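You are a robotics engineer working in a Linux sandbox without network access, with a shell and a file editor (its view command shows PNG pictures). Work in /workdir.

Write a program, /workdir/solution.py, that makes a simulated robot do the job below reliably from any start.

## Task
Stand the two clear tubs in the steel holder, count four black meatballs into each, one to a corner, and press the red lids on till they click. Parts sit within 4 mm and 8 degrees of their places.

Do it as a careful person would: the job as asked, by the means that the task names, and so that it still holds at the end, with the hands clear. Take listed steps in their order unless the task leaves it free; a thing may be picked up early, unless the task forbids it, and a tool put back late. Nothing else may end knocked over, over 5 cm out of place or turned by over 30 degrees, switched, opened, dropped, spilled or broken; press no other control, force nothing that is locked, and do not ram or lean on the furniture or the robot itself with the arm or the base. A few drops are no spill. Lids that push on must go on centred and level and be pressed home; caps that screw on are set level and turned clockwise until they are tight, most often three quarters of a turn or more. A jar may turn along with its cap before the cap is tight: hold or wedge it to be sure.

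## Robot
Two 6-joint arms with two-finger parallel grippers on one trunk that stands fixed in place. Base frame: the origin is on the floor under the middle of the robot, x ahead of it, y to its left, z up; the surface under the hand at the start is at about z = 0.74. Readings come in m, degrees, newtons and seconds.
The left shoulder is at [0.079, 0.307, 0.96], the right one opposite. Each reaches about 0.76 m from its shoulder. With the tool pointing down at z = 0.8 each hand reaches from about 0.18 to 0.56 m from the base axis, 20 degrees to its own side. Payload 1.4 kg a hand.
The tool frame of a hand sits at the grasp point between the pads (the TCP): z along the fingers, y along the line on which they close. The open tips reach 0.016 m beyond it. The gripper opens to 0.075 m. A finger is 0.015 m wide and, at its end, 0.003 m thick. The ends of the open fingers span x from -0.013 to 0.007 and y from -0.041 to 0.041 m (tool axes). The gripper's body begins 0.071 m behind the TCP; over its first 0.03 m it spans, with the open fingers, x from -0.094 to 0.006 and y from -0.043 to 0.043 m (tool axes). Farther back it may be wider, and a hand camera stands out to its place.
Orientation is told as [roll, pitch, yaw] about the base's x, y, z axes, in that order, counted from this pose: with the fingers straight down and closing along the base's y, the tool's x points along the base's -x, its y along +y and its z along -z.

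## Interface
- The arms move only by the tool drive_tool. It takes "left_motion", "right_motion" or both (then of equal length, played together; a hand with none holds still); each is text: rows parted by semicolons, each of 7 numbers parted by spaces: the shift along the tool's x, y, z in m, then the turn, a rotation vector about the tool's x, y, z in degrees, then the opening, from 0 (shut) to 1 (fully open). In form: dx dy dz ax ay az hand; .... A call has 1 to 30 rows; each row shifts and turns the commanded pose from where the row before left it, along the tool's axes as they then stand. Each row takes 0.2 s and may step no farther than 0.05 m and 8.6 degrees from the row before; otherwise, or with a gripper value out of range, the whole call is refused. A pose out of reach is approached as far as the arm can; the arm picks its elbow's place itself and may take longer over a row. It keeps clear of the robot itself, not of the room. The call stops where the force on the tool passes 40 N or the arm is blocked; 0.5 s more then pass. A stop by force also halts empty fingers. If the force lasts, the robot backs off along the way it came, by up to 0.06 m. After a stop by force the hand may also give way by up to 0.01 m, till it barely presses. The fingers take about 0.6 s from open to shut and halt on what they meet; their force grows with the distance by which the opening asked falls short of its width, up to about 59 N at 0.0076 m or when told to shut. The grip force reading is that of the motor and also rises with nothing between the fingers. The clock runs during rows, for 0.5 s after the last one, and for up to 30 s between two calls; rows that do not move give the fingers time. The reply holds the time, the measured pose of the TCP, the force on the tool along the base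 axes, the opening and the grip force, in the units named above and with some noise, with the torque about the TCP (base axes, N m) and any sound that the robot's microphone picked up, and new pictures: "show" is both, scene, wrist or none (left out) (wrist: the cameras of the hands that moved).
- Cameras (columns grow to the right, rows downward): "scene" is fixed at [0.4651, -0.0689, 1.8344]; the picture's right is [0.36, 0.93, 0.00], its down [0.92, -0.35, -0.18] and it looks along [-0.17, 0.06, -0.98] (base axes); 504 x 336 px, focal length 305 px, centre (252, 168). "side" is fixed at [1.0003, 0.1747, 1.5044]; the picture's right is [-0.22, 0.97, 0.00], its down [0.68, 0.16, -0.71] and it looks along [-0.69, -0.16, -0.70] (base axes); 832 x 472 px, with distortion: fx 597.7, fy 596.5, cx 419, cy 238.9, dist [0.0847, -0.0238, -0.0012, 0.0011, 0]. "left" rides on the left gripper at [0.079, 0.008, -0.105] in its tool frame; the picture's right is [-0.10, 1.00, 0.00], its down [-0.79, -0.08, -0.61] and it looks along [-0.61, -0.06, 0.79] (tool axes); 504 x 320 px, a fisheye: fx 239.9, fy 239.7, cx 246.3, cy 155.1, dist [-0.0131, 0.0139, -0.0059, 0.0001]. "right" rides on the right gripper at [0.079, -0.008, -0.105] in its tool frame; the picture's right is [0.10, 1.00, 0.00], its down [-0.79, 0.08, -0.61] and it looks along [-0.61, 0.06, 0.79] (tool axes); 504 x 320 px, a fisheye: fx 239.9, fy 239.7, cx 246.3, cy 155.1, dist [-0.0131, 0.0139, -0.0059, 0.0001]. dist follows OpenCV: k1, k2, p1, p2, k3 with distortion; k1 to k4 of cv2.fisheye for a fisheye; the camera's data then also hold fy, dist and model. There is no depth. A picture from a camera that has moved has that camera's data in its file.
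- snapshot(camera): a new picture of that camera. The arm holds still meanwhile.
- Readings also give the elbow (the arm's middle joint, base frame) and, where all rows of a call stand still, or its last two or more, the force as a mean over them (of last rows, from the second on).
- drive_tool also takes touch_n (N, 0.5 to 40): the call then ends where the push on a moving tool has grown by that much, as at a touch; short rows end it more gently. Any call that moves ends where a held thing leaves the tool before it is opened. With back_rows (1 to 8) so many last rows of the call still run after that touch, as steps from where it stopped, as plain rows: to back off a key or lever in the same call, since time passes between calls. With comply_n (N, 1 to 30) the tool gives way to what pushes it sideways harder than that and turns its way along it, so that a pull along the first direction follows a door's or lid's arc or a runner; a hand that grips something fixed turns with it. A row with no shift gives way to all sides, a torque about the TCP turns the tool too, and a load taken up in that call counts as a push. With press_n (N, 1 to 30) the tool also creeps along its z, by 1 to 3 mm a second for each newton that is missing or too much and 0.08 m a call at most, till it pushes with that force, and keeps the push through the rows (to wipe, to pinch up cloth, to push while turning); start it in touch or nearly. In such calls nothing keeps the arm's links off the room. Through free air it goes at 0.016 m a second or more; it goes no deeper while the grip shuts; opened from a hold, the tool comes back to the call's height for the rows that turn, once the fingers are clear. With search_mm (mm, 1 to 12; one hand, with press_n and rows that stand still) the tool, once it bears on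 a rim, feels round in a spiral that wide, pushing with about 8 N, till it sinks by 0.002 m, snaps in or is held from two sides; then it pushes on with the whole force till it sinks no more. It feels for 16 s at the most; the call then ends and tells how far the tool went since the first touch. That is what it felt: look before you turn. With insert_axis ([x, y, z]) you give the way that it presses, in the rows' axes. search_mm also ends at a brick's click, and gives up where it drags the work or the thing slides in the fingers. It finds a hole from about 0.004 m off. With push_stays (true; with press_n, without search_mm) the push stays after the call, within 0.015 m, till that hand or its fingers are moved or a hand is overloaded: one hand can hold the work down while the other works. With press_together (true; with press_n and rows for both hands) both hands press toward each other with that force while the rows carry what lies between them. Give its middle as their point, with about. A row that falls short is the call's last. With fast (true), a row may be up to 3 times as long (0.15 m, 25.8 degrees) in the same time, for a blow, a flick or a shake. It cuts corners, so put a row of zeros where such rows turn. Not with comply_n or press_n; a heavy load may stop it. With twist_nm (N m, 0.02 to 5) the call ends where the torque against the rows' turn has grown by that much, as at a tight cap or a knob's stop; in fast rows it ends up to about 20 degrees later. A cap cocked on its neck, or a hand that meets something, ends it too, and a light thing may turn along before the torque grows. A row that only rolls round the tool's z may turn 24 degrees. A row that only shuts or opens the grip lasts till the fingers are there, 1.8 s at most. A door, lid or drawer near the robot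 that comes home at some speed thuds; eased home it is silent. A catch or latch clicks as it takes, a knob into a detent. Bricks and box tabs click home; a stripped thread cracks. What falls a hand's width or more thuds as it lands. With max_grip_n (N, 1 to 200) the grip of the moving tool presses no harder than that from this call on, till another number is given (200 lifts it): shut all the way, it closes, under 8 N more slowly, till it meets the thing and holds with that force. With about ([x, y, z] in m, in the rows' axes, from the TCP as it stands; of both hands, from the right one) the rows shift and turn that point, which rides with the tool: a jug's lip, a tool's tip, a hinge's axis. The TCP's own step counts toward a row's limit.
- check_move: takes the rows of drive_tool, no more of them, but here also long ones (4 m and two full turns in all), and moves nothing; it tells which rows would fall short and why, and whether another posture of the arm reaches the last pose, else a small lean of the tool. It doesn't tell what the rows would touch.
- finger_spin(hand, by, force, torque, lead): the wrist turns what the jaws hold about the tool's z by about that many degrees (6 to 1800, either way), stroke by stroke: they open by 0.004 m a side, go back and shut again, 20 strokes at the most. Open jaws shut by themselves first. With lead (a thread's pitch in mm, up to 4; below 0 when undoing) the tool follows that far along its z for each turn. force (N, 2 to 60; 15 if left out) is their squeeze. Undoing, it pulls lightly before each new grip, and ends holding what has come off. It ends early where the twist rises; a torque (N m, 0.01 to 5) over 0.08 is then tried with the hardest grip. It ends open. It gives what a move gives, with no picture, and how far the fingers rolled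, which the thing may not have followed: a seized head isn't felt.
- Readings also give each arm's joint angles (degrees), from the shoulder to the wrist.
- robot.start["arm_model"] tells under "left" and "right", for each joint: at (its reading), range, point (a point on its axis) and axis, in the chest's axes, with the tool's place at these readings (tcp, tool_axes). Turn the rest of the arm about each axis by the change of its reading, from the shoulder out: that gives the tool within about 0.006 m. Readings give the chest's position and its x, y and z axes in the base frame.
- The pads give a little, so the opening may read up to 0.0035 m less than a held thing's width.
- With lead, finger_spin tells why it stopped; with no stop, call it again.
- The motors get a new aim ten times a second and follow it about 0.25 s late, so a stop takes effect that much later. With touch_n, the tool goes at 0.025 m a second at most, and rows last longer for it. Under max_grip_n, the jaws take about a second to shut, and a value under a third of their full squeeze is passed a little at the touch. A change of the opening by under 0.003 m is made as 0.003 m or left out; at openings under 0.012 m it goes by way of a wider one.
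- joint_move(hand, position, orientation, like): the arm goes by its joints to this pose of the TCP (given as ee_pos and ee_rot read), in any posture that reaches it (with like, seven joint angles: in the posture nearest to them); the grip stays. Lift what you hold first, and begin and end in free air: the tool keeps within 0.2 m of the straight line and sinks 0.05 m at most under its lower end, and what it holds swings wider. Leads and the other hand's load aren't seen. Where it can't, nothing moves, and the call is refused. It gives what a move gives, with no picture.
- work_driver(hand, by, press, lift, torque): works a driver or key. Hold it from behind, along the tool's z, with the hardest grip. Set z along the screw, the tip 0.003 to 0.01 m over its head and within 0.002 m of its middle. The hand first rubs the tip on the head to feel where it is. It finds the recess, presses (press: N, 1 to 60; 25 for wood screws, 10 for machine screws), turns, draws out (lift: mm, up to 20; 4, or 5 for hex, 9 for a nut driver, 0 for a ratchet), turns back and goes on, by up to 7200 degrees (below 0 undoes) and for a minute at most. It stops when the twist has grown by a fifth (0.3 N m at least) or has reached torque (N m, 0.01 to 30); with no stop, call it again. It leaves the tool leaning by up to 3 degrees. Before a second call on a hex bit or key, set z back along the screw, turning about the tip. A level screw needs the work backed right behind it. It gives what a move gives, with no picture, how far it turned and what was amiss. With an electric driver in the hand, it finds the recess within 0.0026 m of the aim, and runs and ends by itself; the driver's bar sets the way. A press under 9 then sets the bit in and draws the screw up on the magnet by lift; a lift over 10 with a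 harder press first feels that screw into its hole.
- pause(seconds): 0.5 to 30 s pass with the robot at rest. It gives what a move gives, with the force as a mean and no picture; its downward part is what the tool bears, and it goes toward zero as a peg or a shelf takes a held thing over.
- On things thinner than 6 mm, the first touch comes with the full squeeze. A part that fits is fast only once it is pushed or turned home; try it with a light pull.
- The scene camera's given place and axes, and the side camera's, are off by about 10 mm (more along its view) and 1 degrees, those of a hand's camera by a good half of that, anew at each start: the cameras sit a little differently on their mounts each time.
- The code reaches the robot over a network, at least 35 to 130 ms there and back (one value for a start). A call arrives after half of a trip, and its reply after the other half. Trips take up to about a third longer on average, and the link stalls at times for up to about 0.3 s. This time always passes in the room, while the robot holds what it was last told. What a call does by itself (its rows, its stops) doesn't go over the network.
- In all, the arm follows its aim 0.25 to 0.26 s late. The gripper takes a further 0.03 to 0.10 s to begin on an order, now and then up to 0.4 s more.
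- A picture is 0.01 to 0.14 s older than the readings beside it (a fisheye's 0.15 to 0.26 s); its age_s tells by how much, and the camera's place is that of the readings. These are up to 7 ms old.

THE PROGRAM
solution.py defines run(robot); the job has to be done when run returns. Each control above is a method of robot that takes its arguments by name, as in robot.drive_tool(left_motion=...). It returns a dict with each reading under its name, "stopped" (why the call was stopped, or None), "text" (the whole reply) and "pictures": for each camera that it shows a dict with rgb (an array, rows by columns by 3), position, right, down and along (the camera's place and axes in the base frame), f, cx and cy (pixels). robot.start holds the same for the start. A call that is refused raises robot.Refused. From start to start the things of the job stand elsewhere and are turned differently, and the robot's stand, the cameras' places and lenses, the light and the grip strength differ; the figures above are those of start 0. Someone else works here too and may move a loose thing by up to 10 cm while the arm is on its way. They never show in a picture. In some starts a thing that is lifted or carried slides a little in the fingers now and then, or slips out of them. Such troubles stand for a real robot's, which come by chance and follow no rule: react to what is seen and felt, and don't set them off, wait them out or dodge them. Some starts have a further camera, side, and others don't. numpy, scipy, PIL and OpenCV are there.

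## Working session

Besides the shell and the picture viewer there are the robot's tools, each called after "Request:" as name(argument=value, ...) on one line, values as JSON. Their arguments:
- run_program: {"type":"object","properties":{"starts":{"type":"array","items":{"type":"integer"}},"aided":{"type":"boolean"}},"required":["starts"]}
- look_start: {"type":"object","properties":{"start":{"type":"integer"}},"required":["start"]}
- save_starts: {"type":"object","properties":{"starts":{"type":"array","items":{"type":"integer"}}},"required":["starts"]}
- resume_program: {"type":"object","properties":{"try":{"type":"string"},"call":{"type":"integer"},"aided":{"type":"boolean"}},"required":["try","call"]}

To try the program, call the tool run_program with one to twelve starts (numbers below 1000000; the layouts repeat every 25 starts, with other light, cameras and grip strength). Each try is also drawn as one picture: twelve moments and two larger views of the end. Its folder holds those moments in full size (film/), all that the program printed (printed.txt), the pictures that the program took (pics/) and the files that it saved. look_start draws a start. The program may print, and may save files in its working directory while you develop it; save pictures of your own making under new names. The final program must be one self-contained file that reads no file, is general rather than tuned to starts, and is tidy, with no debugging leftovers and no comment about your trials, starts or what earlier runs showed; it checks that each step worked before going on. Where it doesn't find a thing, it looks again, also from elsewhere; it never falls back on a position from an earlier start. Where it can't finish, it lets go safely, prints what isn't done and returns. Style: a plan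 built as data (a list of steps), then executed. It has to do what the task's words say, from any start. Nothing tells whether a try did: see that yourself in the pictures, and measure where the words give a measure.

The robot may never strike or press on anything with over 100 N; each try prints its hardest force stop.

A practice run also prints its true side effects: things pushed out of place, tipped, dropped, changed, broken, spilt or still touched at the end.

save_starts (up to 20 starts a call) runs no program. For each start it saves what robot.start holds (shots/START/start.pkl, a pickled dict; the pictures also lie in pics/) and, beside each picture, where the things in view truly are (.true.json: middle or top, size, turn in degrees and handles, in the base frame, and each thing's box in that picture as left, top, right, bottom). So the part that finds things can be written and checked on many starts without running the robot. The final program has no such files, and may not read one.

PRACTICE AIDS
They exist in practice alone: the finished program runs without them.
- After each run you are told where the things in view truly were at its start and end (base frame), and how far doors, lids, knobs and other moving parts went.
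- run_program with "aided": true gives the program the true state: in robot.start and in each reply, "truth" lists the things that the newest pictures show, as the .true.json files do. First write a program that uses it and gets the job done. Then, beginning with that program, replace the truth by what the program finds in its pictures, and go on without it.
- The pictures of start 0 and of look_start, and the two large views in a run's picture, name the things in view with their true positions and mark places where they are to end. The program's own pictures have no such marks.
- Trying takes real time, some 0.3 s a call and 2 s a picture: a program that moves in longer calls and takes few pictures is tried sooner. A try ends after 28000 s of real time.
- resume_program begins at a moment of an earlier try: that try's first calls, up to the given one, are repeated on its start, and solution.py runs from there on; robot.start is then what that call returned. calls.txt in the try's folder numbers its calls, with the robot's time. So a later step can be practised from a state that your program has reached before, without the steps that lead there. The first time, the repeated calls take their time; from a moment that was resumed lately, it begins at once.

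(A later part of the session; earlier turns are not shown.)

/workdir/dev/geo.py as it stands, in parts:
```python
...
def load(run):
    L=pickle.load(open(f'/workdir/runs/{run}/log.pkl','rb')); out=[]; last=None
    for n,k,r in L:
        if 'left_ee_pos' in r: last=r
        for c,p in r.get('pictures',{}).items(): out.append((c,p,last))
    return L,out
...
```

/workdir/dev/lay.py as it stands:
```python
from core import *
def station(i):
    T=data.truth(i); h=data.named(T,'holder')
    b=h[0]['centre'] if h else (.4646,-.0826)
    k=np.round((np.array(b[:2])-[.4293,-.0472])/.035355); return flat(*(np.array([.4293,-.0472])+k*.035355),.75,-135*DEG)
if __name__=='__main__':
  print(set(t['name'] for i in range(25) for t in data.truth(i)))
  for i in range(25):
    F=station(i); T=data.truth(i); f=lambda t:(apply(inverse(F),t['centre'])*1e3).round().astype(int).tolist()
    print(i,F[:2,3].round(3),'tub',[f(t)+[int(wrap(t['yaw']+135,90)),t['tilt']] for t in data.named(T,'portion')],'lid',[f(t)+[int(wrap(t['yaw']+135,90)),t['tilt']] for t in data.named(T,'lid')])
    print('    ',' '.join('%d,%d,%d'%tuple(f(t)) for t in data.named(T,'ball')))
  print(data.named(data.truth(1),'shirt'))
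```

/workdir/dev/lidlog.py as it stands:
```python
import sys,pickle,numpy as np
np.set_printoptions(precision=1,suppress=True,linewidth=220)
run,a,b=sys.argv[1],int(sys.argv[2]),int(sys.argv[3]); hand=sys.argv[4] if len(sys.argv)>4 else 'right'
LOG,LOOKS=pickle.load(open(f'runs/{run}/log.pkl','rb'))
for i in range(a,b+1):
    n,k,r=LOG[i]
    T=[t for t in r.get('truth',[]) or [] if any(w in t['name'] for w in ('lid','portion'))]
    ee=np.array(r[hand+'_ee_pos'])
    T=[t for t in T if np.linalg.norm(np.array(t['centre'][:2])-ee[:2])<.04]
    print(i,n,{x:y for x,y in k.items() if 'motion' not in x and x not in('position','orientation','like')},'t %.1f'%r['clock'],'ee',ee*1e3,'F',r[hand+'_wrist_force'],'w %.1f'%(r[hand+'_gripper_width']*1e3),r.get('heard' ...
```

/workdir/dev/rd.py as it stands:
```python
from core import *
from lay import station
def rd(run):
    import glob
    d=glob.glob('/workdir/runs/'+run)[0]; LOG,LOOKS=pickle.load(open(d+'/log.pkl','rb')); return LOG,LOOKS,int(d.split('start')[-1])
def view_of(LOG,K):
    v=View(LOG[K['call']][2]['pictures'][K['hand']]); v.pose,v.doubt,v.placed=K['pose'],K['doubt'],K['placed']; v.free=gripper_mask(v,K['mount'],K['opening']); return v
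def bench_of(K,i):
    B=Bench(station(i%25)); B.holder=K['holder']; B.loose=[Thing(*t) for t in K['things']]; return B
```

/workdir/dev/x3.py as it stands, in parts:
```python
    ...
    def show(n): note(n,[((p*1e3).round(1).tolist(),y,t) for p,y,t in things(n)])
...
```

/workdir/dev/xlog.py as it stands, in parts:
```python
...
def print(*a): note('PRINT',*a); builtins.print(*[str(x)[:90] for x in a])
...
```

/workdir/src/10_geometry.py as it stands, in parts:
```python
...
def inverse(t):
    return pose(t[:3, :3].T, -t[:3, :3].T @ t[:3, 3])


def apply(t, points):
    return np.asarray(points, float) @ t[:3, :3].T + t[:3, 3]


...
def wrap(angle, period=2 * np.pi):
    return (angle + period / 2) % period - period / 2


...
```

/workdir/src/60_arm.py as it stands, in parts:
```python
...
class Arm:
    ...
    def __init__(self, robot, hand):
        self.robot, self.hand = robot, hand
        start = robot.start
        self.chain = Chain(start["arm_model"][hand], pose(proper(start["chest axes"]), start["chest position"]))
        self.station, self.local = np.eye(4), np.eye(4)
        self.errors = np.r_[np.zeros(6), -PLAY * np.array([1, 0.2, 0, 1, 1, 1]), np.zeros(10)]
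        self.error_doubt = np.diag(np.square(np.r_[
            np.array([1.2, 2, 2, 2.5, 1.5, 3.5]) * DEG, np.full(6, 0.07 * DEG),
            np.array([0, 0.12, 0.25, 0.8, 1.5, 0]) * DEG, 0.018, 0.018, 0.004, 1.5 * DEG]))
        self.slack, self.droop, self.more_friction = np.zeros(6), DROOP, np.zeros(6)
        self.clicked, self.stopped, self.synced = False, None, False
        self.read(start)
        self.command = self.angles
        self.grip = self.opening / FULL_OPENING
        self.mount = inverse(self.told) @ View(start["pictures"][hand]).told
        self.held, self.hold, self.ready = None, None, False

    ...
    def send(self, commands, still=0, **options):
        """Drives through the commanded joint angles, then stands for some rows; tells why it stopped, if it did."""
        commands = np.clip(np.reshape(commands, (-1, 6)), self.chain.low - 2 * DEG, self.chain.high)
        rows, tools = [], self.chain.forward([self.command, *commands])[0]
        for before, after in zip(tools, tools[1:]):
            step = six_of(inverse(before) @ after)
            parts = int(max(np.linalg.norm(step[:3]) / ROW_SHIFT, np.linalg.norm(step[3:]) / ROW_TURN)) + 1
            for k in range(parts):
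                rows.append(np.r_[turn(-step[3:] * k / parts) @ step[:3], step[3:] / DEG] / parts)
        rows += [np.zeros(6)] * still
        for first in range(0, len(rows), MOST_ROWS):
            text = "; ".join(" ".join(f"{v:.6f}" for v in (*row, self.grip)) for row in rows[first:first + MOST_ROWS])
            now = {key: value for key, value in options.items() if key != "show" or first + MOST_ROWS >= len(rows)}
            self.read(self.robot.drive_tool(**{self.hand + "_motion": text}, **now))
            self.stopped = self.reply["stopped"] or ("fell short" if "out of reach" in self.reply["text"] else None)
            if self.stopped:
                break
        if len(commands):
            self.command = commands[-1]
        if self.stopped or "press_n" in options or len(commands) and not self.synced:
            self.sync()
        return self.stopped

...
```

```bash
cd /workdir; python dev/lidlog.py 012_start126 231 236 | sed 's/drive_tool//'; echo; python dev/lidlog.py 012_start126 250 255| sed 's/drive_tool//'; echo; python dev/lidlog.py 012_start126 261 265| sed 's/drive_tool//';echo; python dev/lidlog.py 012_start126 277 281| sed 's/drive_tool//';echo; python dev/lidlog.py 012_start126 288 292| sed 's/drive_tool//'; cat src/40_models.py
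```

```text
231  {'show': 'wrist'} t 664.0 ee [465.9 -11.5 822.6] F [0.4, 0.1, 0.4] w 20.8 None [('tub', [470.0, -20.0, 775.0], -135.0, 0), ('lid', [470.0, -21.0, 806.0], -45.0, 1)]
232  {} t 665.5 ee [467.2 -12.1 825.8] F [4.0, 2.9, 0.3] w 20.8 None [('tub', [470.0, -20.0, 775.0], -135.0, 0), ('lid', [470.0, -21.0, 806.0], -45.0, 1)]
233  {} t 666.9 ee [469.2 -13.6 821.4] F [-3.8, -2.1, 0.5] w 20.8 None [('tub', [470.0, -20.0, 775.0], -135.0, 0), ('lid', [471.0, -20.0, 804.0], -45.0, 2)]
234  {} t 668.8 ee [465.7 -13.5 812.8] F [-0.1, 0.8, 13.1] w 20.8 None [('tub', [470.0, -20.0, 775.0], -135.0, 0), ('lid', [470.0, -21.0, 798.0], -45.0, 2)]
235  {} t 670.6 ee [463.7 -13.5 808.4] F [0.3, 0.0, 23.2] w 20.7 snap [('tub', [470.0, -21.0, 775.0], -135.0, 0), ('lid', [470.0, -21.0, 797.0], -45.0, 0)]
236  {} t 672.0 ee [467.6 -13.5 814.8] F [-0.7, -0.7, 4.2] w 20.7 None [('tub', [470.0, -21.0, 775.0], -135.0, 0), ('lid', [470.0, -21.0, 798.0], -45.0, 0)]

250  {} t 700.5 ee [399.4 -80.  822.3] F [0.1, -0.4, 0.1] w 20.6 None [('tub', [403.0, -88.0, 775.0], 45.0, 0), ('lid', [402.0, -87.0, 807.0], -135.0, 1)]
251  {} t 702.0 ee [401.  -80.2 818.8] F [-0.5, 1.5, 4.2] w 20.6 None [('tub', [402.0, -88.0, 775.0], 45.0, 0), ('lid', [402.0, -86.0, 804.0], -135.0, 0)]
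252  {} t 703.8 ee [400.5 -79.5 815.3] F [-1.0, 2.2, 15.8] w 20.8 None [('tub', [403.0, -88.0, 775.0], 45.0, 1), ('lid', [402.0, -86.0, 803.0], -135.0, 2)]
253  {} t 705.7 ee [399.5 -80.  812.4] F [-1.0, 2.9, 23.0] w 20.8 None [('tub', [403.0, -88.0, 776.0], 45.0, 2), ('lid', [402.0, -87.0, 802.0], -134.0, 3)]
254  {'press_n': 29, 'insert_axis': [0.0052359638314195805, 0.026176589480742626, 0.9996436219202884]} t 709.3 ee [397.6 -80.6 808.9] F [-2.6, 1.2, 29.8] w 21.0 None [('tub', [403.0, -88.0, 775.0], 45.0, 1), ('lid', [402.0, -86.0, 802.0], -134.0, 4)]
255 joint_move {'hand': 'right'} t 710.2 ee [400.7 -79.4 816.6] F [-1.2, 1.0, 6.1] w 20.8 None [('tub', [403.0, -88.0, 775.0], 45.0, 1), ('lid', [402.0, -86.0, 802.0], -134.0, 4)]

261  {} t 718.9 ee [400.2 -82.5 823.6] F [0.9, 0.1, 1.1] w 20.8 None [('tub', [403.0, -88.0, 775.0], 45.0, 0), ('lid', [402.0, -88.0, 809.0], -135.0, 1)]
262  {} t 720.3 ee [399.9 -82.5 819.7] F [-1.7, -0.3, 1.4] w 20.8 None [('tub', [403.0, -88.0, 775.0], 45.0, 0), ('lid', [400.0, -88.0, 805.0], -135.0, 1)]
263  {} t 722.1 ee [398.6 -81.8 816. ] F [0.9, 0.7, 14.6] w 20.7 None [('tub', [402.0, -88.0, 775.0], 44.0, 0), ('lid', [400.0, -89.0, 804.0], -136.0, 1)]
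264  {} t 723.9 ee [398.2 -82.1 813.8] F [-1.7, -1.9, 22.6] w 20.8 None [('tub', [402.0, -88.0, 775.0], 44.0, 0), ('lid', [400.0, -89.0, 803.0], -136.0, 2)]
265  {'press_n': 29, 'insert_axis': [0.010471784116245792, 0.008726057016895678, 0.9999070945174658]} t 727.5 ee [395.9 -83.4 807.4] F [-4.1, -1.3, 28.0] w 20.8 None [('tub', [402.0, -88.0, 775.0], 43.0, 2), ('lid', [400.0, -89.0, 802.0], -137.0, 3)]

277  {} t 742.8 ee [400.5 -80.3 823.3] F [1.0, -0.2, 1.2] w 20.7 None [('tub', [402.0, -88.0, 775.0], 44.0, 0), ('lid', [402.0, -88.0, 808.0], -135.0, 3)]
278  {} t 744.2 ee [403.2 -78.2 821.4] F [-2.5, -3.0, 1.6] w 20.7 None [('tub', [402.0, -88.0, 775.0], 44.0, 0), ('lid', [405.0, -86.0, 807.0], -135.0, 3)]
279  {} t 746.0 ee [401.3 -77.7 814.8] F [3.1, 2.4, 16.2] w 20.7 None [('tub', [401.0, -89.0, 776.0], 44.0, 3), ('lid', [403.0, -86.0, 802.0], -135.0, 3)]
280  {} t 747.8 ee [400.7 -77.4 812.5] F [2.5, 0.9, 23.7] w 20.8 None [('tub', [400.0, -89.0, 776.0], 44.0, 2), ('lid', [403.0, -86.0, 801.0], -135.0, 4)]
281  {'press_n': 29, 'insert_axis': [0.012217000835247167, 0.012216089076326575, 0.9998507448905916]} t 751.4 ee [398.6 -77.4 808.8] F [2.3, 1.3, 31.2] w 20.8 None [('tub', [400.0, -88.0, 775.0], 45.0, 1), ('lid', [403.0, -85.0, 800.0], -135.0, 6)]

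288  {} t 760.9 ee [402.5 -81.2 823.3] F [1.3, 0.5, 0.2] w 20.6 None [('tub', [400.0, -88.0, 775.0], 45.0, 0), ('lid', [403.0, -86.0, 808.0], -135.0, 1)]
289  {} t 762.3 ee [400.5 -81.3 817.9] F [3.2, 2.4, -0.6] w 20.6 None [('tub', [400.0, -88.0, 775.0], 45.0, 0), ('lid', [401.0, -88.0, 802.0], -135.0, 1)]
290  {} t 764.1 ee [397.8 -81.3 811.4] F [-0.4, -1.2, 12.3] w 20.6 None [('tub', [400.0, -89.0, 775.0], 45.0, 0), ('lid', [400.0, -89.0, 798.0], -135.0, 1)]
291  {} t 765.9 ee [397.8 -81.6 808.9] F [-0.4, -0.9, 21.2] w 20.6 snap [('tub', [400.0, -89.0, 775.0], 45.0, 0), ('lid', [400.0, -88.0, 797.0], -135.0, 0)]
292  {} t 766.9 ee [399.3 -82.4 812.7] F [-0.7, -1.0, 4.5] w 20.6 None [('tub', [400.0, -88.0, 775.0], 45.0, 0), ('lid', [401.0, -88.0, 798.0], -135.0, 0)]
# ---------------------------------------------------------------- what the things look like

def on_finger(points, side, opening):
    return (points + [0, opening / 2, 0]) * [1, side, 1]


def gripper_edges(hand, opening):
    """The dark outline of the fingers. The rack sits on the finger at the robot's own side."""
    edges, outer = [], 1 if hand == "left" else -1
    for side in (1, -1):
        front, back = on_finger(FINGER_FRONT, side, opening), on_finger(FINGER_BACK, side, opening)
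        inside = on_finger(np.array([-0.01, 0.008, -0.04]), side, opening)
        end = back[0] + (0.7 if side == outer else 1.0) * (back[1] - back[0])
        edges += [Edge(a, b, "dark", inside) for a, b in ((front[0], front[1]), (front[1], front[2]), (back[0], end))]
    if opening > 0.06:
        rack = on_finger(RACK, outer, opening)
        edges.append(Edge(rack[0], rack[1], "dark", rack[0] - 0.01 * UP))
    return edges


def cover(view, mask, points, margin=2):
    """Clears the convex outline of points (camera frame) in mask."""
    hull = cv2.convexHull(np.clip(view.pixels(points), -2000, 2000).round().astype(np.int32))
    cv2.fillConvexPoly(mask, hull, 0)
    cv2.polylines(mask, [hull], True, 0, 2 * margin + 1)


def gripper_mask(view, mount, opening):
    mask, seen = view.lens.copy(), inverse(mount)
    for side in (1, -1):
        front = on_finger(FINGER_FRONT, side, opening)
        back = on_finger(FINGER_BACK[0] + np.outer([0, 0.5, 1.3], FINGER_BACK[1] - FINGER_BACK[0]), side, opening)
        cover(view, mask, apply(seen, np.r_[front[:2], back[:2]]))
        cover(view, mask, apply(seen, np.r_[front[1:], back[1:]]))
    half = max(0.045, opening / 2 + 0.026)
    body = itertools.product((-0.094, 0.009), np.linspace(-half, half, 9), (-0.063, -0.1, -0.2))
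    cover(view, mask, apply(seen, list(body)))
    return mask


def hand_spheres(opening, camera):
    """Spheres (x, y, z, radius) in tool axes that enclose the fingers, the gripper's body and its camera."""
    spheres = []
    for z in (0.0148, 0.011, 0.006, 0.0, -0.008, -0.018, -0.03, -0.042, -0.054):
        radius = np.interp(-z, -FINGER_FRONT[:, 2], FINGER_FRONT[:, 1]) / 2
        front, back = FINGER_FRONT[0, 0] - radius, np.interp(-z, -FINGER_BACK[:, 2], FINGER_BACK[:, 0]) + radius
        for x, side in itertools.product(np.linspace(front, back, int((front - back) / 0.014) + 3), (1, -1)):
            spheres.append((x, side * (opening / 2 + radius), z, radius))
    body = itertools.product(np.linspace(-0.079, -0.005, 4), np.linspace(-0.031, 0.031, 4))
    spheres += [(x, y, -0.082, 0.02) for x, y in body] + [(-0.045, 0, z, 0.042) for z in (-0.125, -0.165)]
    stalk = np.linspace([-0.005, 0, -0.145], camera + [0, 0, -0.015], 5)
    return spheres + [(*point, 0.012) for point in stalk] + [(*(camera + [0.005, 0, -0.007]), 0.023)]


def slab(place, bottom, top, frame=np.eye(4)):
    x, y, half_x, half_y = place
    return frame, np.array([x - half_x, y - half_y, bottom]), np.array([x + half_x, y + half_y, top])


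def fence(place, thickness, top, frame=np.eye(4)):
    """The four walls just inside a rectangle, as boxes."""
    x, y, half_x, half_y = place
    half = thickness / 2
    return [slab(wall, 0, top, frame) for side in (1, -1)
            for wall in ((x + side * (half_x - half), y, half, half_y), (x, y + side * (half_y - half), half_x, half))]


def holder_boxes(frame=np.eye(4)):
    boxes = [slab(PLATE, 0, PLATE_TOP, frame)]
    for x, y in POCKETS:
        boxes += fence((x, y, POCKET_OUTER, POCKET_OUTER), POCKET_OUTER - POCKET_INNER, POCKET_RIM, frame)
    return boxes


def walls(place, bottom, top, eye, outward=1):
    """Top and bottom edges of those of a rectangle's four walls whose face is turned to the eye."""
    edges = []
    for high, low in zip(ring(square(*place, top), "step"), ring(square(*place, bottom), "step", weight=0.6)):
        if outward * np.cross(unit(high.b - high.a), UP) @ unit(eye - high.a) > 0.08:
            edges += [high, low]
    return edges


def moved(edges, frame):
    return [e._replace(a=apply(frame, e.a), b=apply(frame, e.b), inside=None if e.inside is None else apply(frame, e.inside))
            for e in edges]


def holder_edges(eye):
    edges = ring(square(*LABEL, PLATE_TOP), "red", np.array([*LABEL[:2], PLATE_TOP]), 2.0)
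    edges += ring(square(*PLATE, PLATE_TOP), "step") + walls(PLATE, 0, PLATE_TOP, eye)[1::2]
    for (x, y), (half, outward) in itertools.product(POCKETS, ((POCKET_OUTER, 1), (POCKET_INNER, -1))):
        edges += walls((x, y, half, half), PLATE_TOP, POCKET_RIM, eye, outward)
    return edges


def station_edges(eye, holder=np.eye(4)):
    edges = moved(holder_edges(apply(inverse(holder), eye)), holder)
    for edge in ring(square(*TRAY, TRAY_RIM), "line", weight=0.5):
        corner = 0.018 * unit(edge.b - edge.a)
        edges.append(edge._replace(a=edge.a + corner, b=edge.b - corner))
    board = ring(square(*BOARD, 0), "step") + walls(BOARD, -BOARD_THICKNESS, 0, eye)[1::2]
    return edges + [edge._replace(weight=0.4) for edge in board]


def tub_edges(eye):
    """Each wall shows as a yellowish band between its top and bottom edge, the ribs as lines."""
    edges, inner = [], TUB_HALF - TUB_WALL
    for quarter in range(4):
        side = flat(0, 0, 0, quarter * np.pi / 2)
        middle = np.array([TUB_HALF, 0, TUB_HEIGHT / 2])
        facing = unit(apply(inverse(side), eye) - middle)[0]
        lines = ((TUB_HALF, 0), (inner, TUB_HEIGHT)) if facing > 0 else ((TUB_HALF, TUB_HEIGHT), (inner, 0.001))
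        for x, z in lines if abs(facing) > 0.1 else ():
            a, b = np.array([x, -x, z]), np.array([x, x, z])
            edges += moved([Edge(a, b, "tint", middle), Edge(a, b, "dim", None, 0.5)], side)
        if abs(facing) <= 0.1:
            edges += moved([Edge(middle + [0, -0.03, 0], middle + [0, 0.03, 0], "rib")], side)
        if quarter < 2:
            edges += moved([Edge(np.array([-0.03, 0, TUB_RIB]), np.array([0.03, 0, TUB_RIB]), "rib")], side)
    outline = box_outline([-TUB_HALF, -TUB_HALF, 0], [TUB_HALF, TUB_HALF, TUB_HEIGHT], eye, "tint")
    return edges + [edge for edge in outline if edge.a[2] != edge.b[2]]


def lid_edges(eye):
    return box_outline([-LID_HALF, -LID_HALF, 0], [LID_HALF, LID_HALF, LID_PLATE], eye, "red")


def across(ways):
    """Two unit vectors square to each of these directions."""
    first = unit(np.cross(ways, [0.6, 0.8, 0.01]))
    return first, np.cross(unit(ways), first)


def ball_edges(eye):
    first, second = across(eye)
    angles = np.arange(10)[:, None] * np.pi / 5
    return ring(1.04 * BALL_RADIUS * (np.cos(angles) * first + np.sin(angles) * second), "dark", np.zeros(3))


EDGES = {"tub": tub_edges, "lid": lid_edges, "ball": ball_edges}
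```

```bash
cd /workdir; awk '/===== stand tub 1/,/===== stand tub 2/' runs/012_start138/notes.txt | cut -c1-200 | head -75
```

```text
[8] ===== stand tub 1 in the holder cpu 21
[8] grasp right tub [-59, -122, 0] cost 13.4 open 75 lean 35 yaw -90
[9]   travel 1 [77, 6, 179] [-0.1  0.3 -0.1 -0.1 -0.2  0.2]
[9] look r 0.87/135 local [ 0.1  0.2 -0.3  0.1 -0.   0. ] 
[10]   fingers 30.0 -> 30.2 0.0N
[11]   fingers 75.0 -> 75.0 0.1N
[11] mount True
[11] look r 0.87/129 local [-0.1 -0.3 -0.8  0.2  0.1  0.2] 
[12]   travel 1 [44, -61, 158] [-0.  -0.   0.9 -0.2  0.2 -0. ]
[12] look r 0.84/156 local [-1.3 -1.2 -0.7 -0.2 -0.  -0. ] 
[13]   travel 1 [9, -69, 127] [ 0.1 -0.4  0.9 -0.6  0.5  0.1]
[13] look r 0.88/123 local [-0.9  0.6 -1.2  0.1 -0.3  0.1] 
[13] grasp right tub [-59, -122, 0] cost 10.0 open 75 lean 35 yaw -90
[14]   travel 1 [-51, -123, 79] [-0.  -0.2 -0.4  0.1 -0.1  0. ]
[14] look r 0.85/111 local [-0.5 -0.3 -0.4 -0.   0.2  0. ] 
[14]   shown ['tub 1.72 err [-0.5 -0.8  0.2] yaw -0.3 tilt 1.1/0', 'ball[-160, -101]', 'ball[-126, -41]', 'ball[-166, -6]']
[14] grasp right tub [-61, -123, 0] cost 8.6 open 75 lean 36 yaw -90
[15]   glide [-2.1 -0.3  1.9  0.2  0.4 -0.1] F [-0.6 -0.6  1.1]
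[15] look r 0.85/123 local [ 1.1  0.2  0.3 -0.1  0.2 -0. ] 
[15]   shown ['tub 1.64 err [-0.1 -1.   0.1] yaw 0.1 tilt 0.5/0']
[15]   trim 0 True [-0.2 -1.1 -1.4 -0.5 -0.6  0.3]
[16]   glide [-0.  -0.5 -1.8 -0.3 -0.2  0.1] F [ 4.  -0.6  1.9]
[16]   trim 0 True [-0.  -0.5 -1.8 -0.3 -0.2  0.1]
[17]   fingers 0.0 -> 65.3 8.2N
[17] look r 0.82/120 local [-0.5  0.5 -0.9  0.1  0.1 -0.1] held err [-2.9 -2.4 -0.4] yaw 0.1 tilt 0.7/0 in [10.   0.6 27.5]
[18]   glide [ 0.6  0.2  1.8 -0.1 -0.  -0.1] F [ 1.3  0.3 -0.7]
[19]   travel 1 [-41, 13, 69] [ 0.4 -0.8  1.5 -0.9 -0.1 -0. ]
[19] look r 0.76/154 local [-0.9  1.7  0.7  0.1  0.   0.2] held err [-0.2  0.1  0.2] yaw 1.3 tilt 0.4/1 in [10.2  0.4 26.7]
[20]   glide [-0.5  1.4  0.4  0.2  0.2 -0.2] F [1.  0.7 1.1]
[20] look r 0.72/181 local [0.7 0.5 0.5 0.2 0.1 0.2] held err [-0.1  0.1  0.7] yaw 1.3 tilt 0.3/1 in [10.3  0.5 26.3]
[21]   trim 1 True [ 0.4  0.4 -1.  -0.3  0.   0.2]
[22] look r 0.75/183 local [-0.1  0.4  0.3  0.1  0.2 -0.1] held err [0.1 0.4 0.4] yaw 0.6 tilt 0.4/1 in [10.1  0.5 26.3]
[22]   trim 0 True [-0.3  0.3 -0.5 -0.3 -0.3  0.4]
[23]   glide [ 1.1  0.3 -8.8 -0.4 -0.4 -0.1] F [ 4.6 -1.1  2.7]
[23] look r 0.76/186 local [0.2 0.7 0.5 0.2 0.1 0.1] held err [ 0.2  0.8 -0.1] yaw 1.3 tilt 0.3/2 in [10.4  0.6 26.2]
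[24]   glide [-0.3  0.   4.   0.4  0.2  0.2] F [ 0.1  0.3 -1.5]
[24] PRINT stand tub 1 in the holder: the tub caught on the holder
[25]   travel 1 [-41, 8, 64] [ 0.1 -0.4 -0.  -0.1  0.3 -0.1]
[25] look r 0.74/171 local [-0.1 -0.1  0.2  0.1  0.   0.1] held err [-0.7  0.   0.6] yaw 1.0 tilt 0.5/2 in [10.2  0.6 26.3]
[26]   glide [ 0.1  0.6 -0.3 -0.1  0.3 -0.3] F [-0.1  0.5  1.1]
[26] look r 0.74/181 local [0.5 0.3 0.6 0.  0.3 0.1] held err [ 0.2 -0.2 -0.1] yaw 1.2 tilt 0.2/2 in [10.3  0.6 26.4]
[26]   trim 0 True [ 0.5 -0.  -1.2 -0.   0.2 -0.2]
[27]   glide [-0.1 -0.1 -1.  -0.  -0.   0.2] F [-0.3  0.4  4.2]
[27] look r 0.73/181 local [ 1.1  0.1 -0.4  0.2  0.  -0. ] held err [-7.   0.7  4.2] yaw 2.3 tilt 6.4/1 in [ 1.4  0.2 27.1]
[28]   glide [ 2.5 -0.6  0.1  0.  -0.3  0.1] F [ 5.6 -2.  -0.7]
[28] PRINT stand tub 1 in the holder: the tub caught on the holder
[29]   travel 1 [-42, 10, 75] [ 0.   0.5  0.7  0.2 -0.3  0. ]
[29] look r 0.78/155 local [ 0.4 -0.4  0.6  0.1  0.1  0.2] held err [-1.6  0.1  3. ] yaw 0.8 tilt 6.9/7 in [ 4.9  0.7 26.4]
[30]   glide [ -3.3  -0.4 -28.2  -0.7  -6.7   2.2] F [ 2.1  0.7 -1.8]
[30] look r 0.78/155 local [ 0.6 -0.2  0.6  0.   0.1  0.2] held err [-1.8 -0.7  3. ] yaw 1.0 tilt 6.8/7 in [ 4.7  0.7 26.6]
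[37]   trim 7 False [-4.8  1.5  8.4 -0.3 -3.5  0. ]
[38] look r 0.73/174 local [-0.4 -0.2 -1.  -0.1  0.2  0.1] held err [4.1 0.2 4.9] yaw -1.9 tilt 6.6/9 in [ 9.6 -0.3 16.1]
[42]    >> stopped in row 4 (right hand): the force on the tool passed its limit at 40 N (the readings are from after the stop); the commanded pose is now the measured one ['stopped in row 4 (right ha
[43] PRINT stand tub 1 in the holder: the right arm stopped in row 4 (right hand): the force on the tool passed its limit at 40 N (the readings are from after the stop)
[44]   travel 1 [554, 120, 270] [ 0.   0.2 -0.2  0.3  0.1  0.4]
[46] stock ['tub[46, -110]1.20', 'tub[297, -156]0.46', 'lid[163, -82]0.97', 'lid[158, 138]0.97', 'ball[-160, -101]0.99', 'ball[-11, 166]0.99', 'ball[64, 117]0.98', 'ball[-126, -41]0.88', 'ball[-166, -
[47]   travel 1 [-46, 4, 59] [-0.4  0.5 -1.1  0.1 -0.2 -0.7]
[47] look r 0.75/163 local [ 0.8 -2.7  0.3  0.1  0.1  0. ] held err [ 6.1 -0.2  4.2] yaw -2.7 tilt 14.9/23 in [ 5.5 -1.1 18.1]
[48]   glide [ -0.8   6.9 -21.9   0.7 -15.1   1.6] F [ 2.7 -0.5 -0.1]
[48] look r 0.77/163 local [ 1.  -2.3  0.1  0.1  0.1  0.2] held err [ 0.9 -0.4  1.1] yaw -0.8 tilt 25.9/23 in [-0.1 -0.2 24.6]
[55]   trim 7 False [ -4.2   1.1  14.9  -4.2 -19.5  -0.4]
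[56] look r 0.73/179 local [ 1.   0.2  2.2 -0.3  0.   0.2] held err [-3.6  0.8  2.9] yaw -2.3 tilt 17.4/5 in [-4.7 -1.5 21.8]
[63]   trim 7 False [  2.2   0.1   7.8  -4.4 -16.9   0.2]
[64] look r 0.74/179 local [ 0.1  1.1  0.8 -0.3  0.2 -0. ] held err [-4.5  0.5  1.8] yaw -1.8 tilt 17.0/5 in [-4.4 -1.4 22.4]
[71]   trim 7 False [  3.1  -0.6   9.   -4.4 -16.7   0.4]
[72] look r 0.75/179 local [-0.7  1.3  0.4 -0.3  0.  -0.1] held err [-4.8  0.3  2.5] yaw -1.7 tilt 17.0/5 in [-4.5 -1.3 22.6]
[79]   trim 7 False [  4.2  -1.1   6.8  -4.5 -17.    0.3]
[79] PRINT stand tub 1 in the holder: the hand does not settle on its place
[79] PRINT stand tub 1 in the holder: a pose on the way is out of reach
[79] PRINT stand tub 1 in the holder: a pose on the way is out of reach
[79] PRINT stand tub 1 in the holder: a pose on the way is out of reach
[79] ===== stand tub 2 in the holder cpu 58
```

```bash
cd /workdir; cat > dev/show.py <<'E'
import sys,pickle,numpy as np,cv2
run=sys.argv[1]; calls=sys.argv[2].split(','); sc=float(sys.argv[3]) if len(sys.argv)>3 else 1.5
crop=eval(sys.argv[4]) if len(sys.argv)>4 else None
LOG,LOOKS=pickle.load(open(f'/workdir/runs/{run}/log.pkl','rb'))
ims=[]
for c in calls:
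    for n,p in LOG[int(c)][2].get('pictures',{}).items():
        im=np.array(p['rgb'])[:,:,::-1]
        im=cv2.resize(im,(504,320)) if im.shape[0]!=320 else im
        if crop: im=im[crop[1]:crop[3],crop[0]:crop[2]]
        im=cv2.resize(im,None,fx=sc,fy=sc,interpolation=cv2.INTER_CUBIC); cv2.putText(im,c,(5,20),0,.7,(0,255,0),2); ims.append(im)
w=max(1,min(len(ims),int(1550/ims[0].shape[1])))
while len(ims)%w: ims.append(ims[0]*0)
cv2.imwrite('/tmp/show.png',np.vstack([np.hstack(ims[i:i+w]) for i in range(0,len(ims),w)]))
E
python dev/show.py 012_start102 129,130,142,152 3 "(130,80,380,260)"; grep -B12 -A3 "slipped out" runs/012_start126/notes.txt | grep -E "grasp|shown|fingers 0|held|PRINT" | cut -c1-200
```

```text
[156]   shown ['ball 1.82 err [-0.2  1.9 -0.1]']
[156] grasp right ball [-87, 97, 14] cost 14.8 open 43 lean 28 yaw -89
[157]   shown ['ball 1.78 err [-0.3  1.8 -0. ]']
[162]   fingers 0.0 -> 28.6 6.7N
[162] look r 0.63/137 local [ 0.6 -1.  -0.1  0.   0.1  0.4] held err [-0.1  0.8  1. ] in [0.9 0.3 6. ]
[163] PRINT put ball 4 into tub 2: the ball slipped out
[170]   shown ['ball 1.66 err [-0.8  1.4 -0. ]']
[170] grasp right ball [-86, 92, 14] cost 3.4 open 43 lean 20 yaw -89
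[171]   shown ['ball 1.61 err [15.6 -0.3 -0.2]']
[180]   fingers 0.0 -> 25.5 7.7N
[180] look r 0.68/169 local [ 0.2 -0.4 -0.  -0.2  0.2  0.2] held err [14.4 -1.4 -0.5] in [-2.6  0.   7.8]
[181] PRINT put ball 4 into tub 2: the ball slipped out
[188]   shown ['ball 1.67 err [-1.   0.8  0. ]']
[188] grasp right ball [-86, 92, 14] cost 3.8 open 43 lean 20 yaw -90
[189]   shown ['ball 1.75 err [-1.7  1.1 -0.3]']
[194]   fingers 0.0 -> 28.2 6.9N
[194] look r 0.68/150 local [-0.5 -0.7  0.  -0.2  0.3  0.3] held err [-1.7 -0.1 -0.3] in [-1.7 -0.5  7.3]
[195] PRINT put ball 4 into tub 2: the ball slipped out
```

View /tmp/show.png

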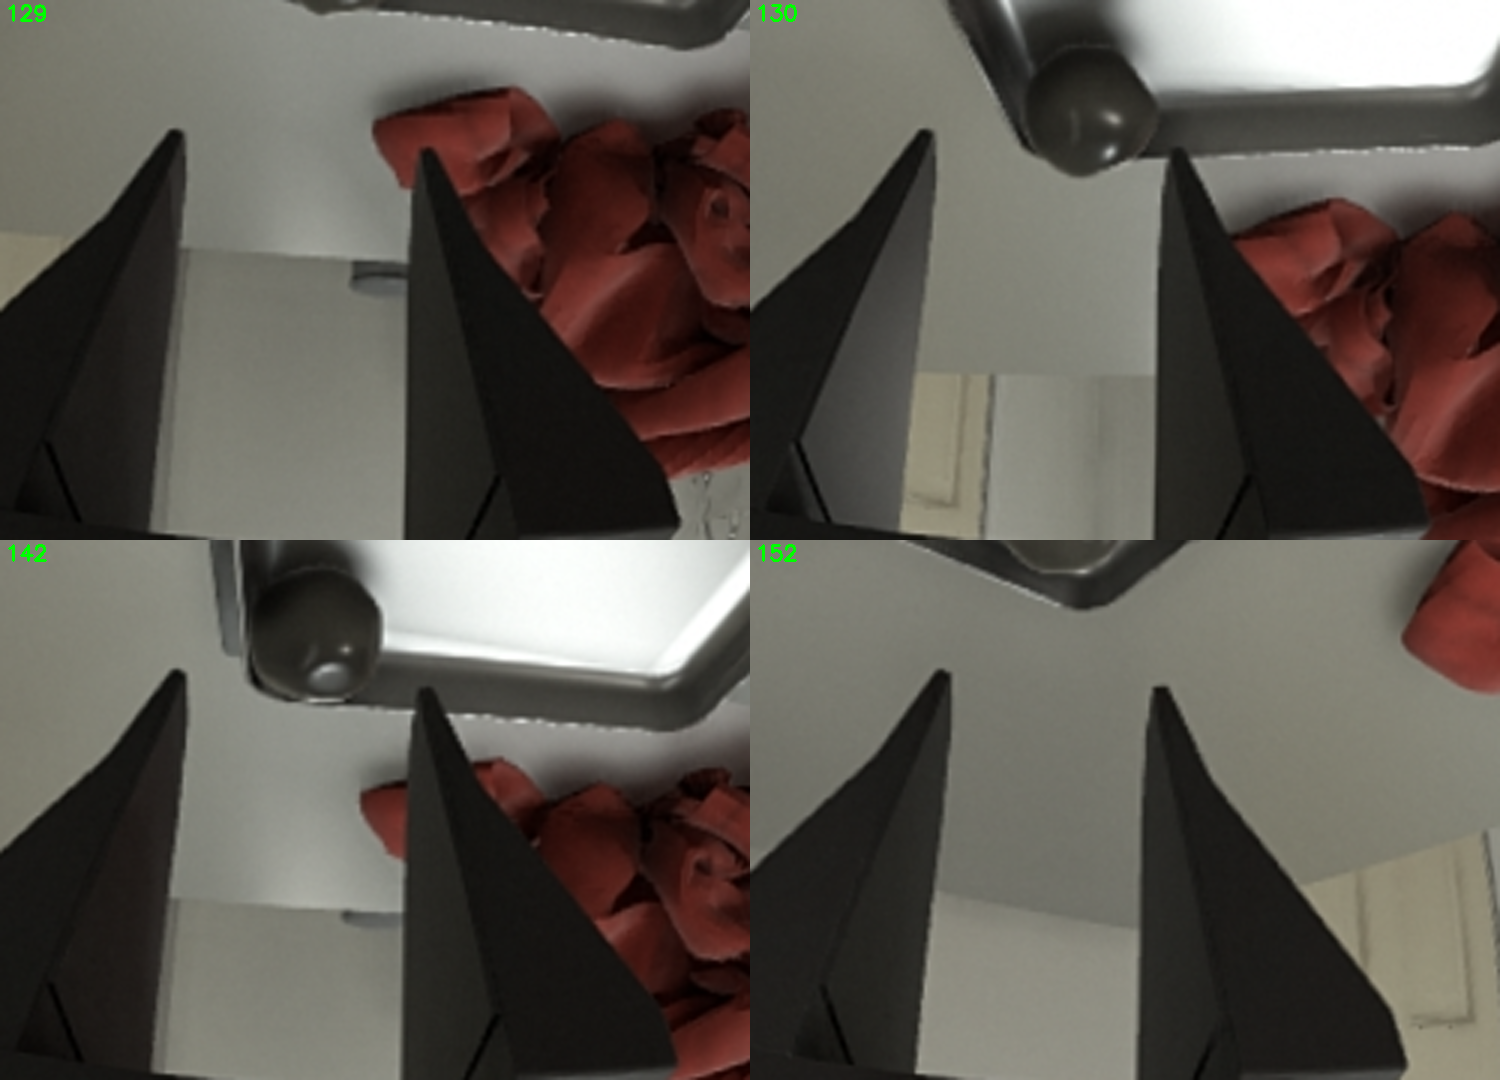

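```bash
cd /workdir; cat > dev/tr.py <<'E'
from rd import *
import sys
np.set_printoptions(precision=1,suppress=True,linewidth=220)
LOG,LOOKS,s=rd(sys.argv[1]); a,b=int(sys.argv[2]),int(sys.argv[3]); hand=sys.argv[4] if len(sys.argv)>4 else 'right'; kinds=(sys.argv[5] if len(sys.argv)>5 else 'portion,lid,holder').split(',')
F=station(s%25); Fi=inverse(F)
for i in range(a,b+1):
    n,k,r=LOG[i]; ee=apply(Fi,r[hand+'_ee_pos'])
    T=[(t['name'][-3:],(apply(Fi,t['centre'])*1e3).round(1).tolist(),round(wrap(t.get('yaw',0)+135,90)),t.get('tilt')) for t in r.get('truth') or [] if any(w in t['name'] for w in kinds) and np.linalg.norm(apply(Fi,t['centre'])[:2]-ee[:2])<.07]
    print(i,'t%.1f'%r['clock'],'ee',ee*1e3,'F',Fi[:3,:3]@r[hand+'_wrist_force'],'w%.1f'%(r[hand+'_gripper_width']*1e3),'el%d'%r[hand+'_joint angles'][3],r.get('heard') or '',*T)
E
cd dev; python tr.py '012_start138' 20 29; cd ..; python dev/show.py 012_start138 22,23,27,29 1.5
```

```text
20 t70.0 ee [-51.3  -2.7  55.1] F [1.  0.7 1.1] w65.3 el55  ('tub', [-49.1, 5.5, 38.0], -1, 1) ('der', [0.4, -0.1, 9.0], 0, 0)
21 t71.4 ee [-50.6  -0.6  55.1] F [0.4 0.4 1. ] w65.3 el55  ('tub', [-48.4, 7.6, 38.0], -1, 1) ('der', [0.4, -0.1, 9.0], 0, 0)
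22 t72.2 ee [-50.5  -0.6  55.1] F [-1.   1.1  0. ] w65.3 el55  ('tub', [-48.4, 7.6, 38.0], -1, 1) ('der', [0.4, -0.1, 9.0], 0, 0)
23 t74.5 ee [-51.7   2.5  51.3] F [ 4.6 -1.1  2.7] w65.3 el55  ('tub', [-49.8, 7.6, 35.0], -1, 2) ('der', [0.4, -0.1, 9.0], 0, 0)
24 t76.5 ee [-49.5   2.2  62.5] F [ 0.1  0.3 -1.5] w65.3 el54  ('tub', [-47.7, 6.9, 43.0], -1, 2) ('der', [0.4, -0.1, 9.0], 0, 0)
25 t78.3 ee [-48.8  -0.6  71.7] F [-0.6 -0.4 -1.6] w65.3 el53  ('tub', [-46.3, 6.9, 52.0], -1, 2) ('der', [0.4, -0.1, 9.0], 0, 0)
26 t80.7 ee [-50.6   3.2  55. ] F [-0.1  0.5  1.1] w65.3 el54  ('tub', [-49.1, 8.3, 39.0], -1, 2) ('der', [0.4, -0.1, 9.0], 0, 0)
27 t83.2 ee [-50.    2.8  42.5] F [-0.4  0.4  4.2] w65.3 el56  ('tub', [-48.4, 7.6, 26.0], -1, 1) ('der', [0.4, -0.1, 9.0], 0, 0)
28 t85.3 ee [-47.    0.1  60.4] F [ 5.6 -1.9 -0.7] w65.3 el36  ('tub', [-43.5, 8.3, 44.0], -3, 8) ('der', [0.4, -0.1, 9.0], 0, 0)
29 t87.2 ee [-49.6   2.   83.1] F [-5.1  1.3 -0.6] w65.3 el34  ('tub', [-45.6, 9.0, 64.0], -3, 7) ('der', [0.4, -0.1, 9.0], 0, 0)
```

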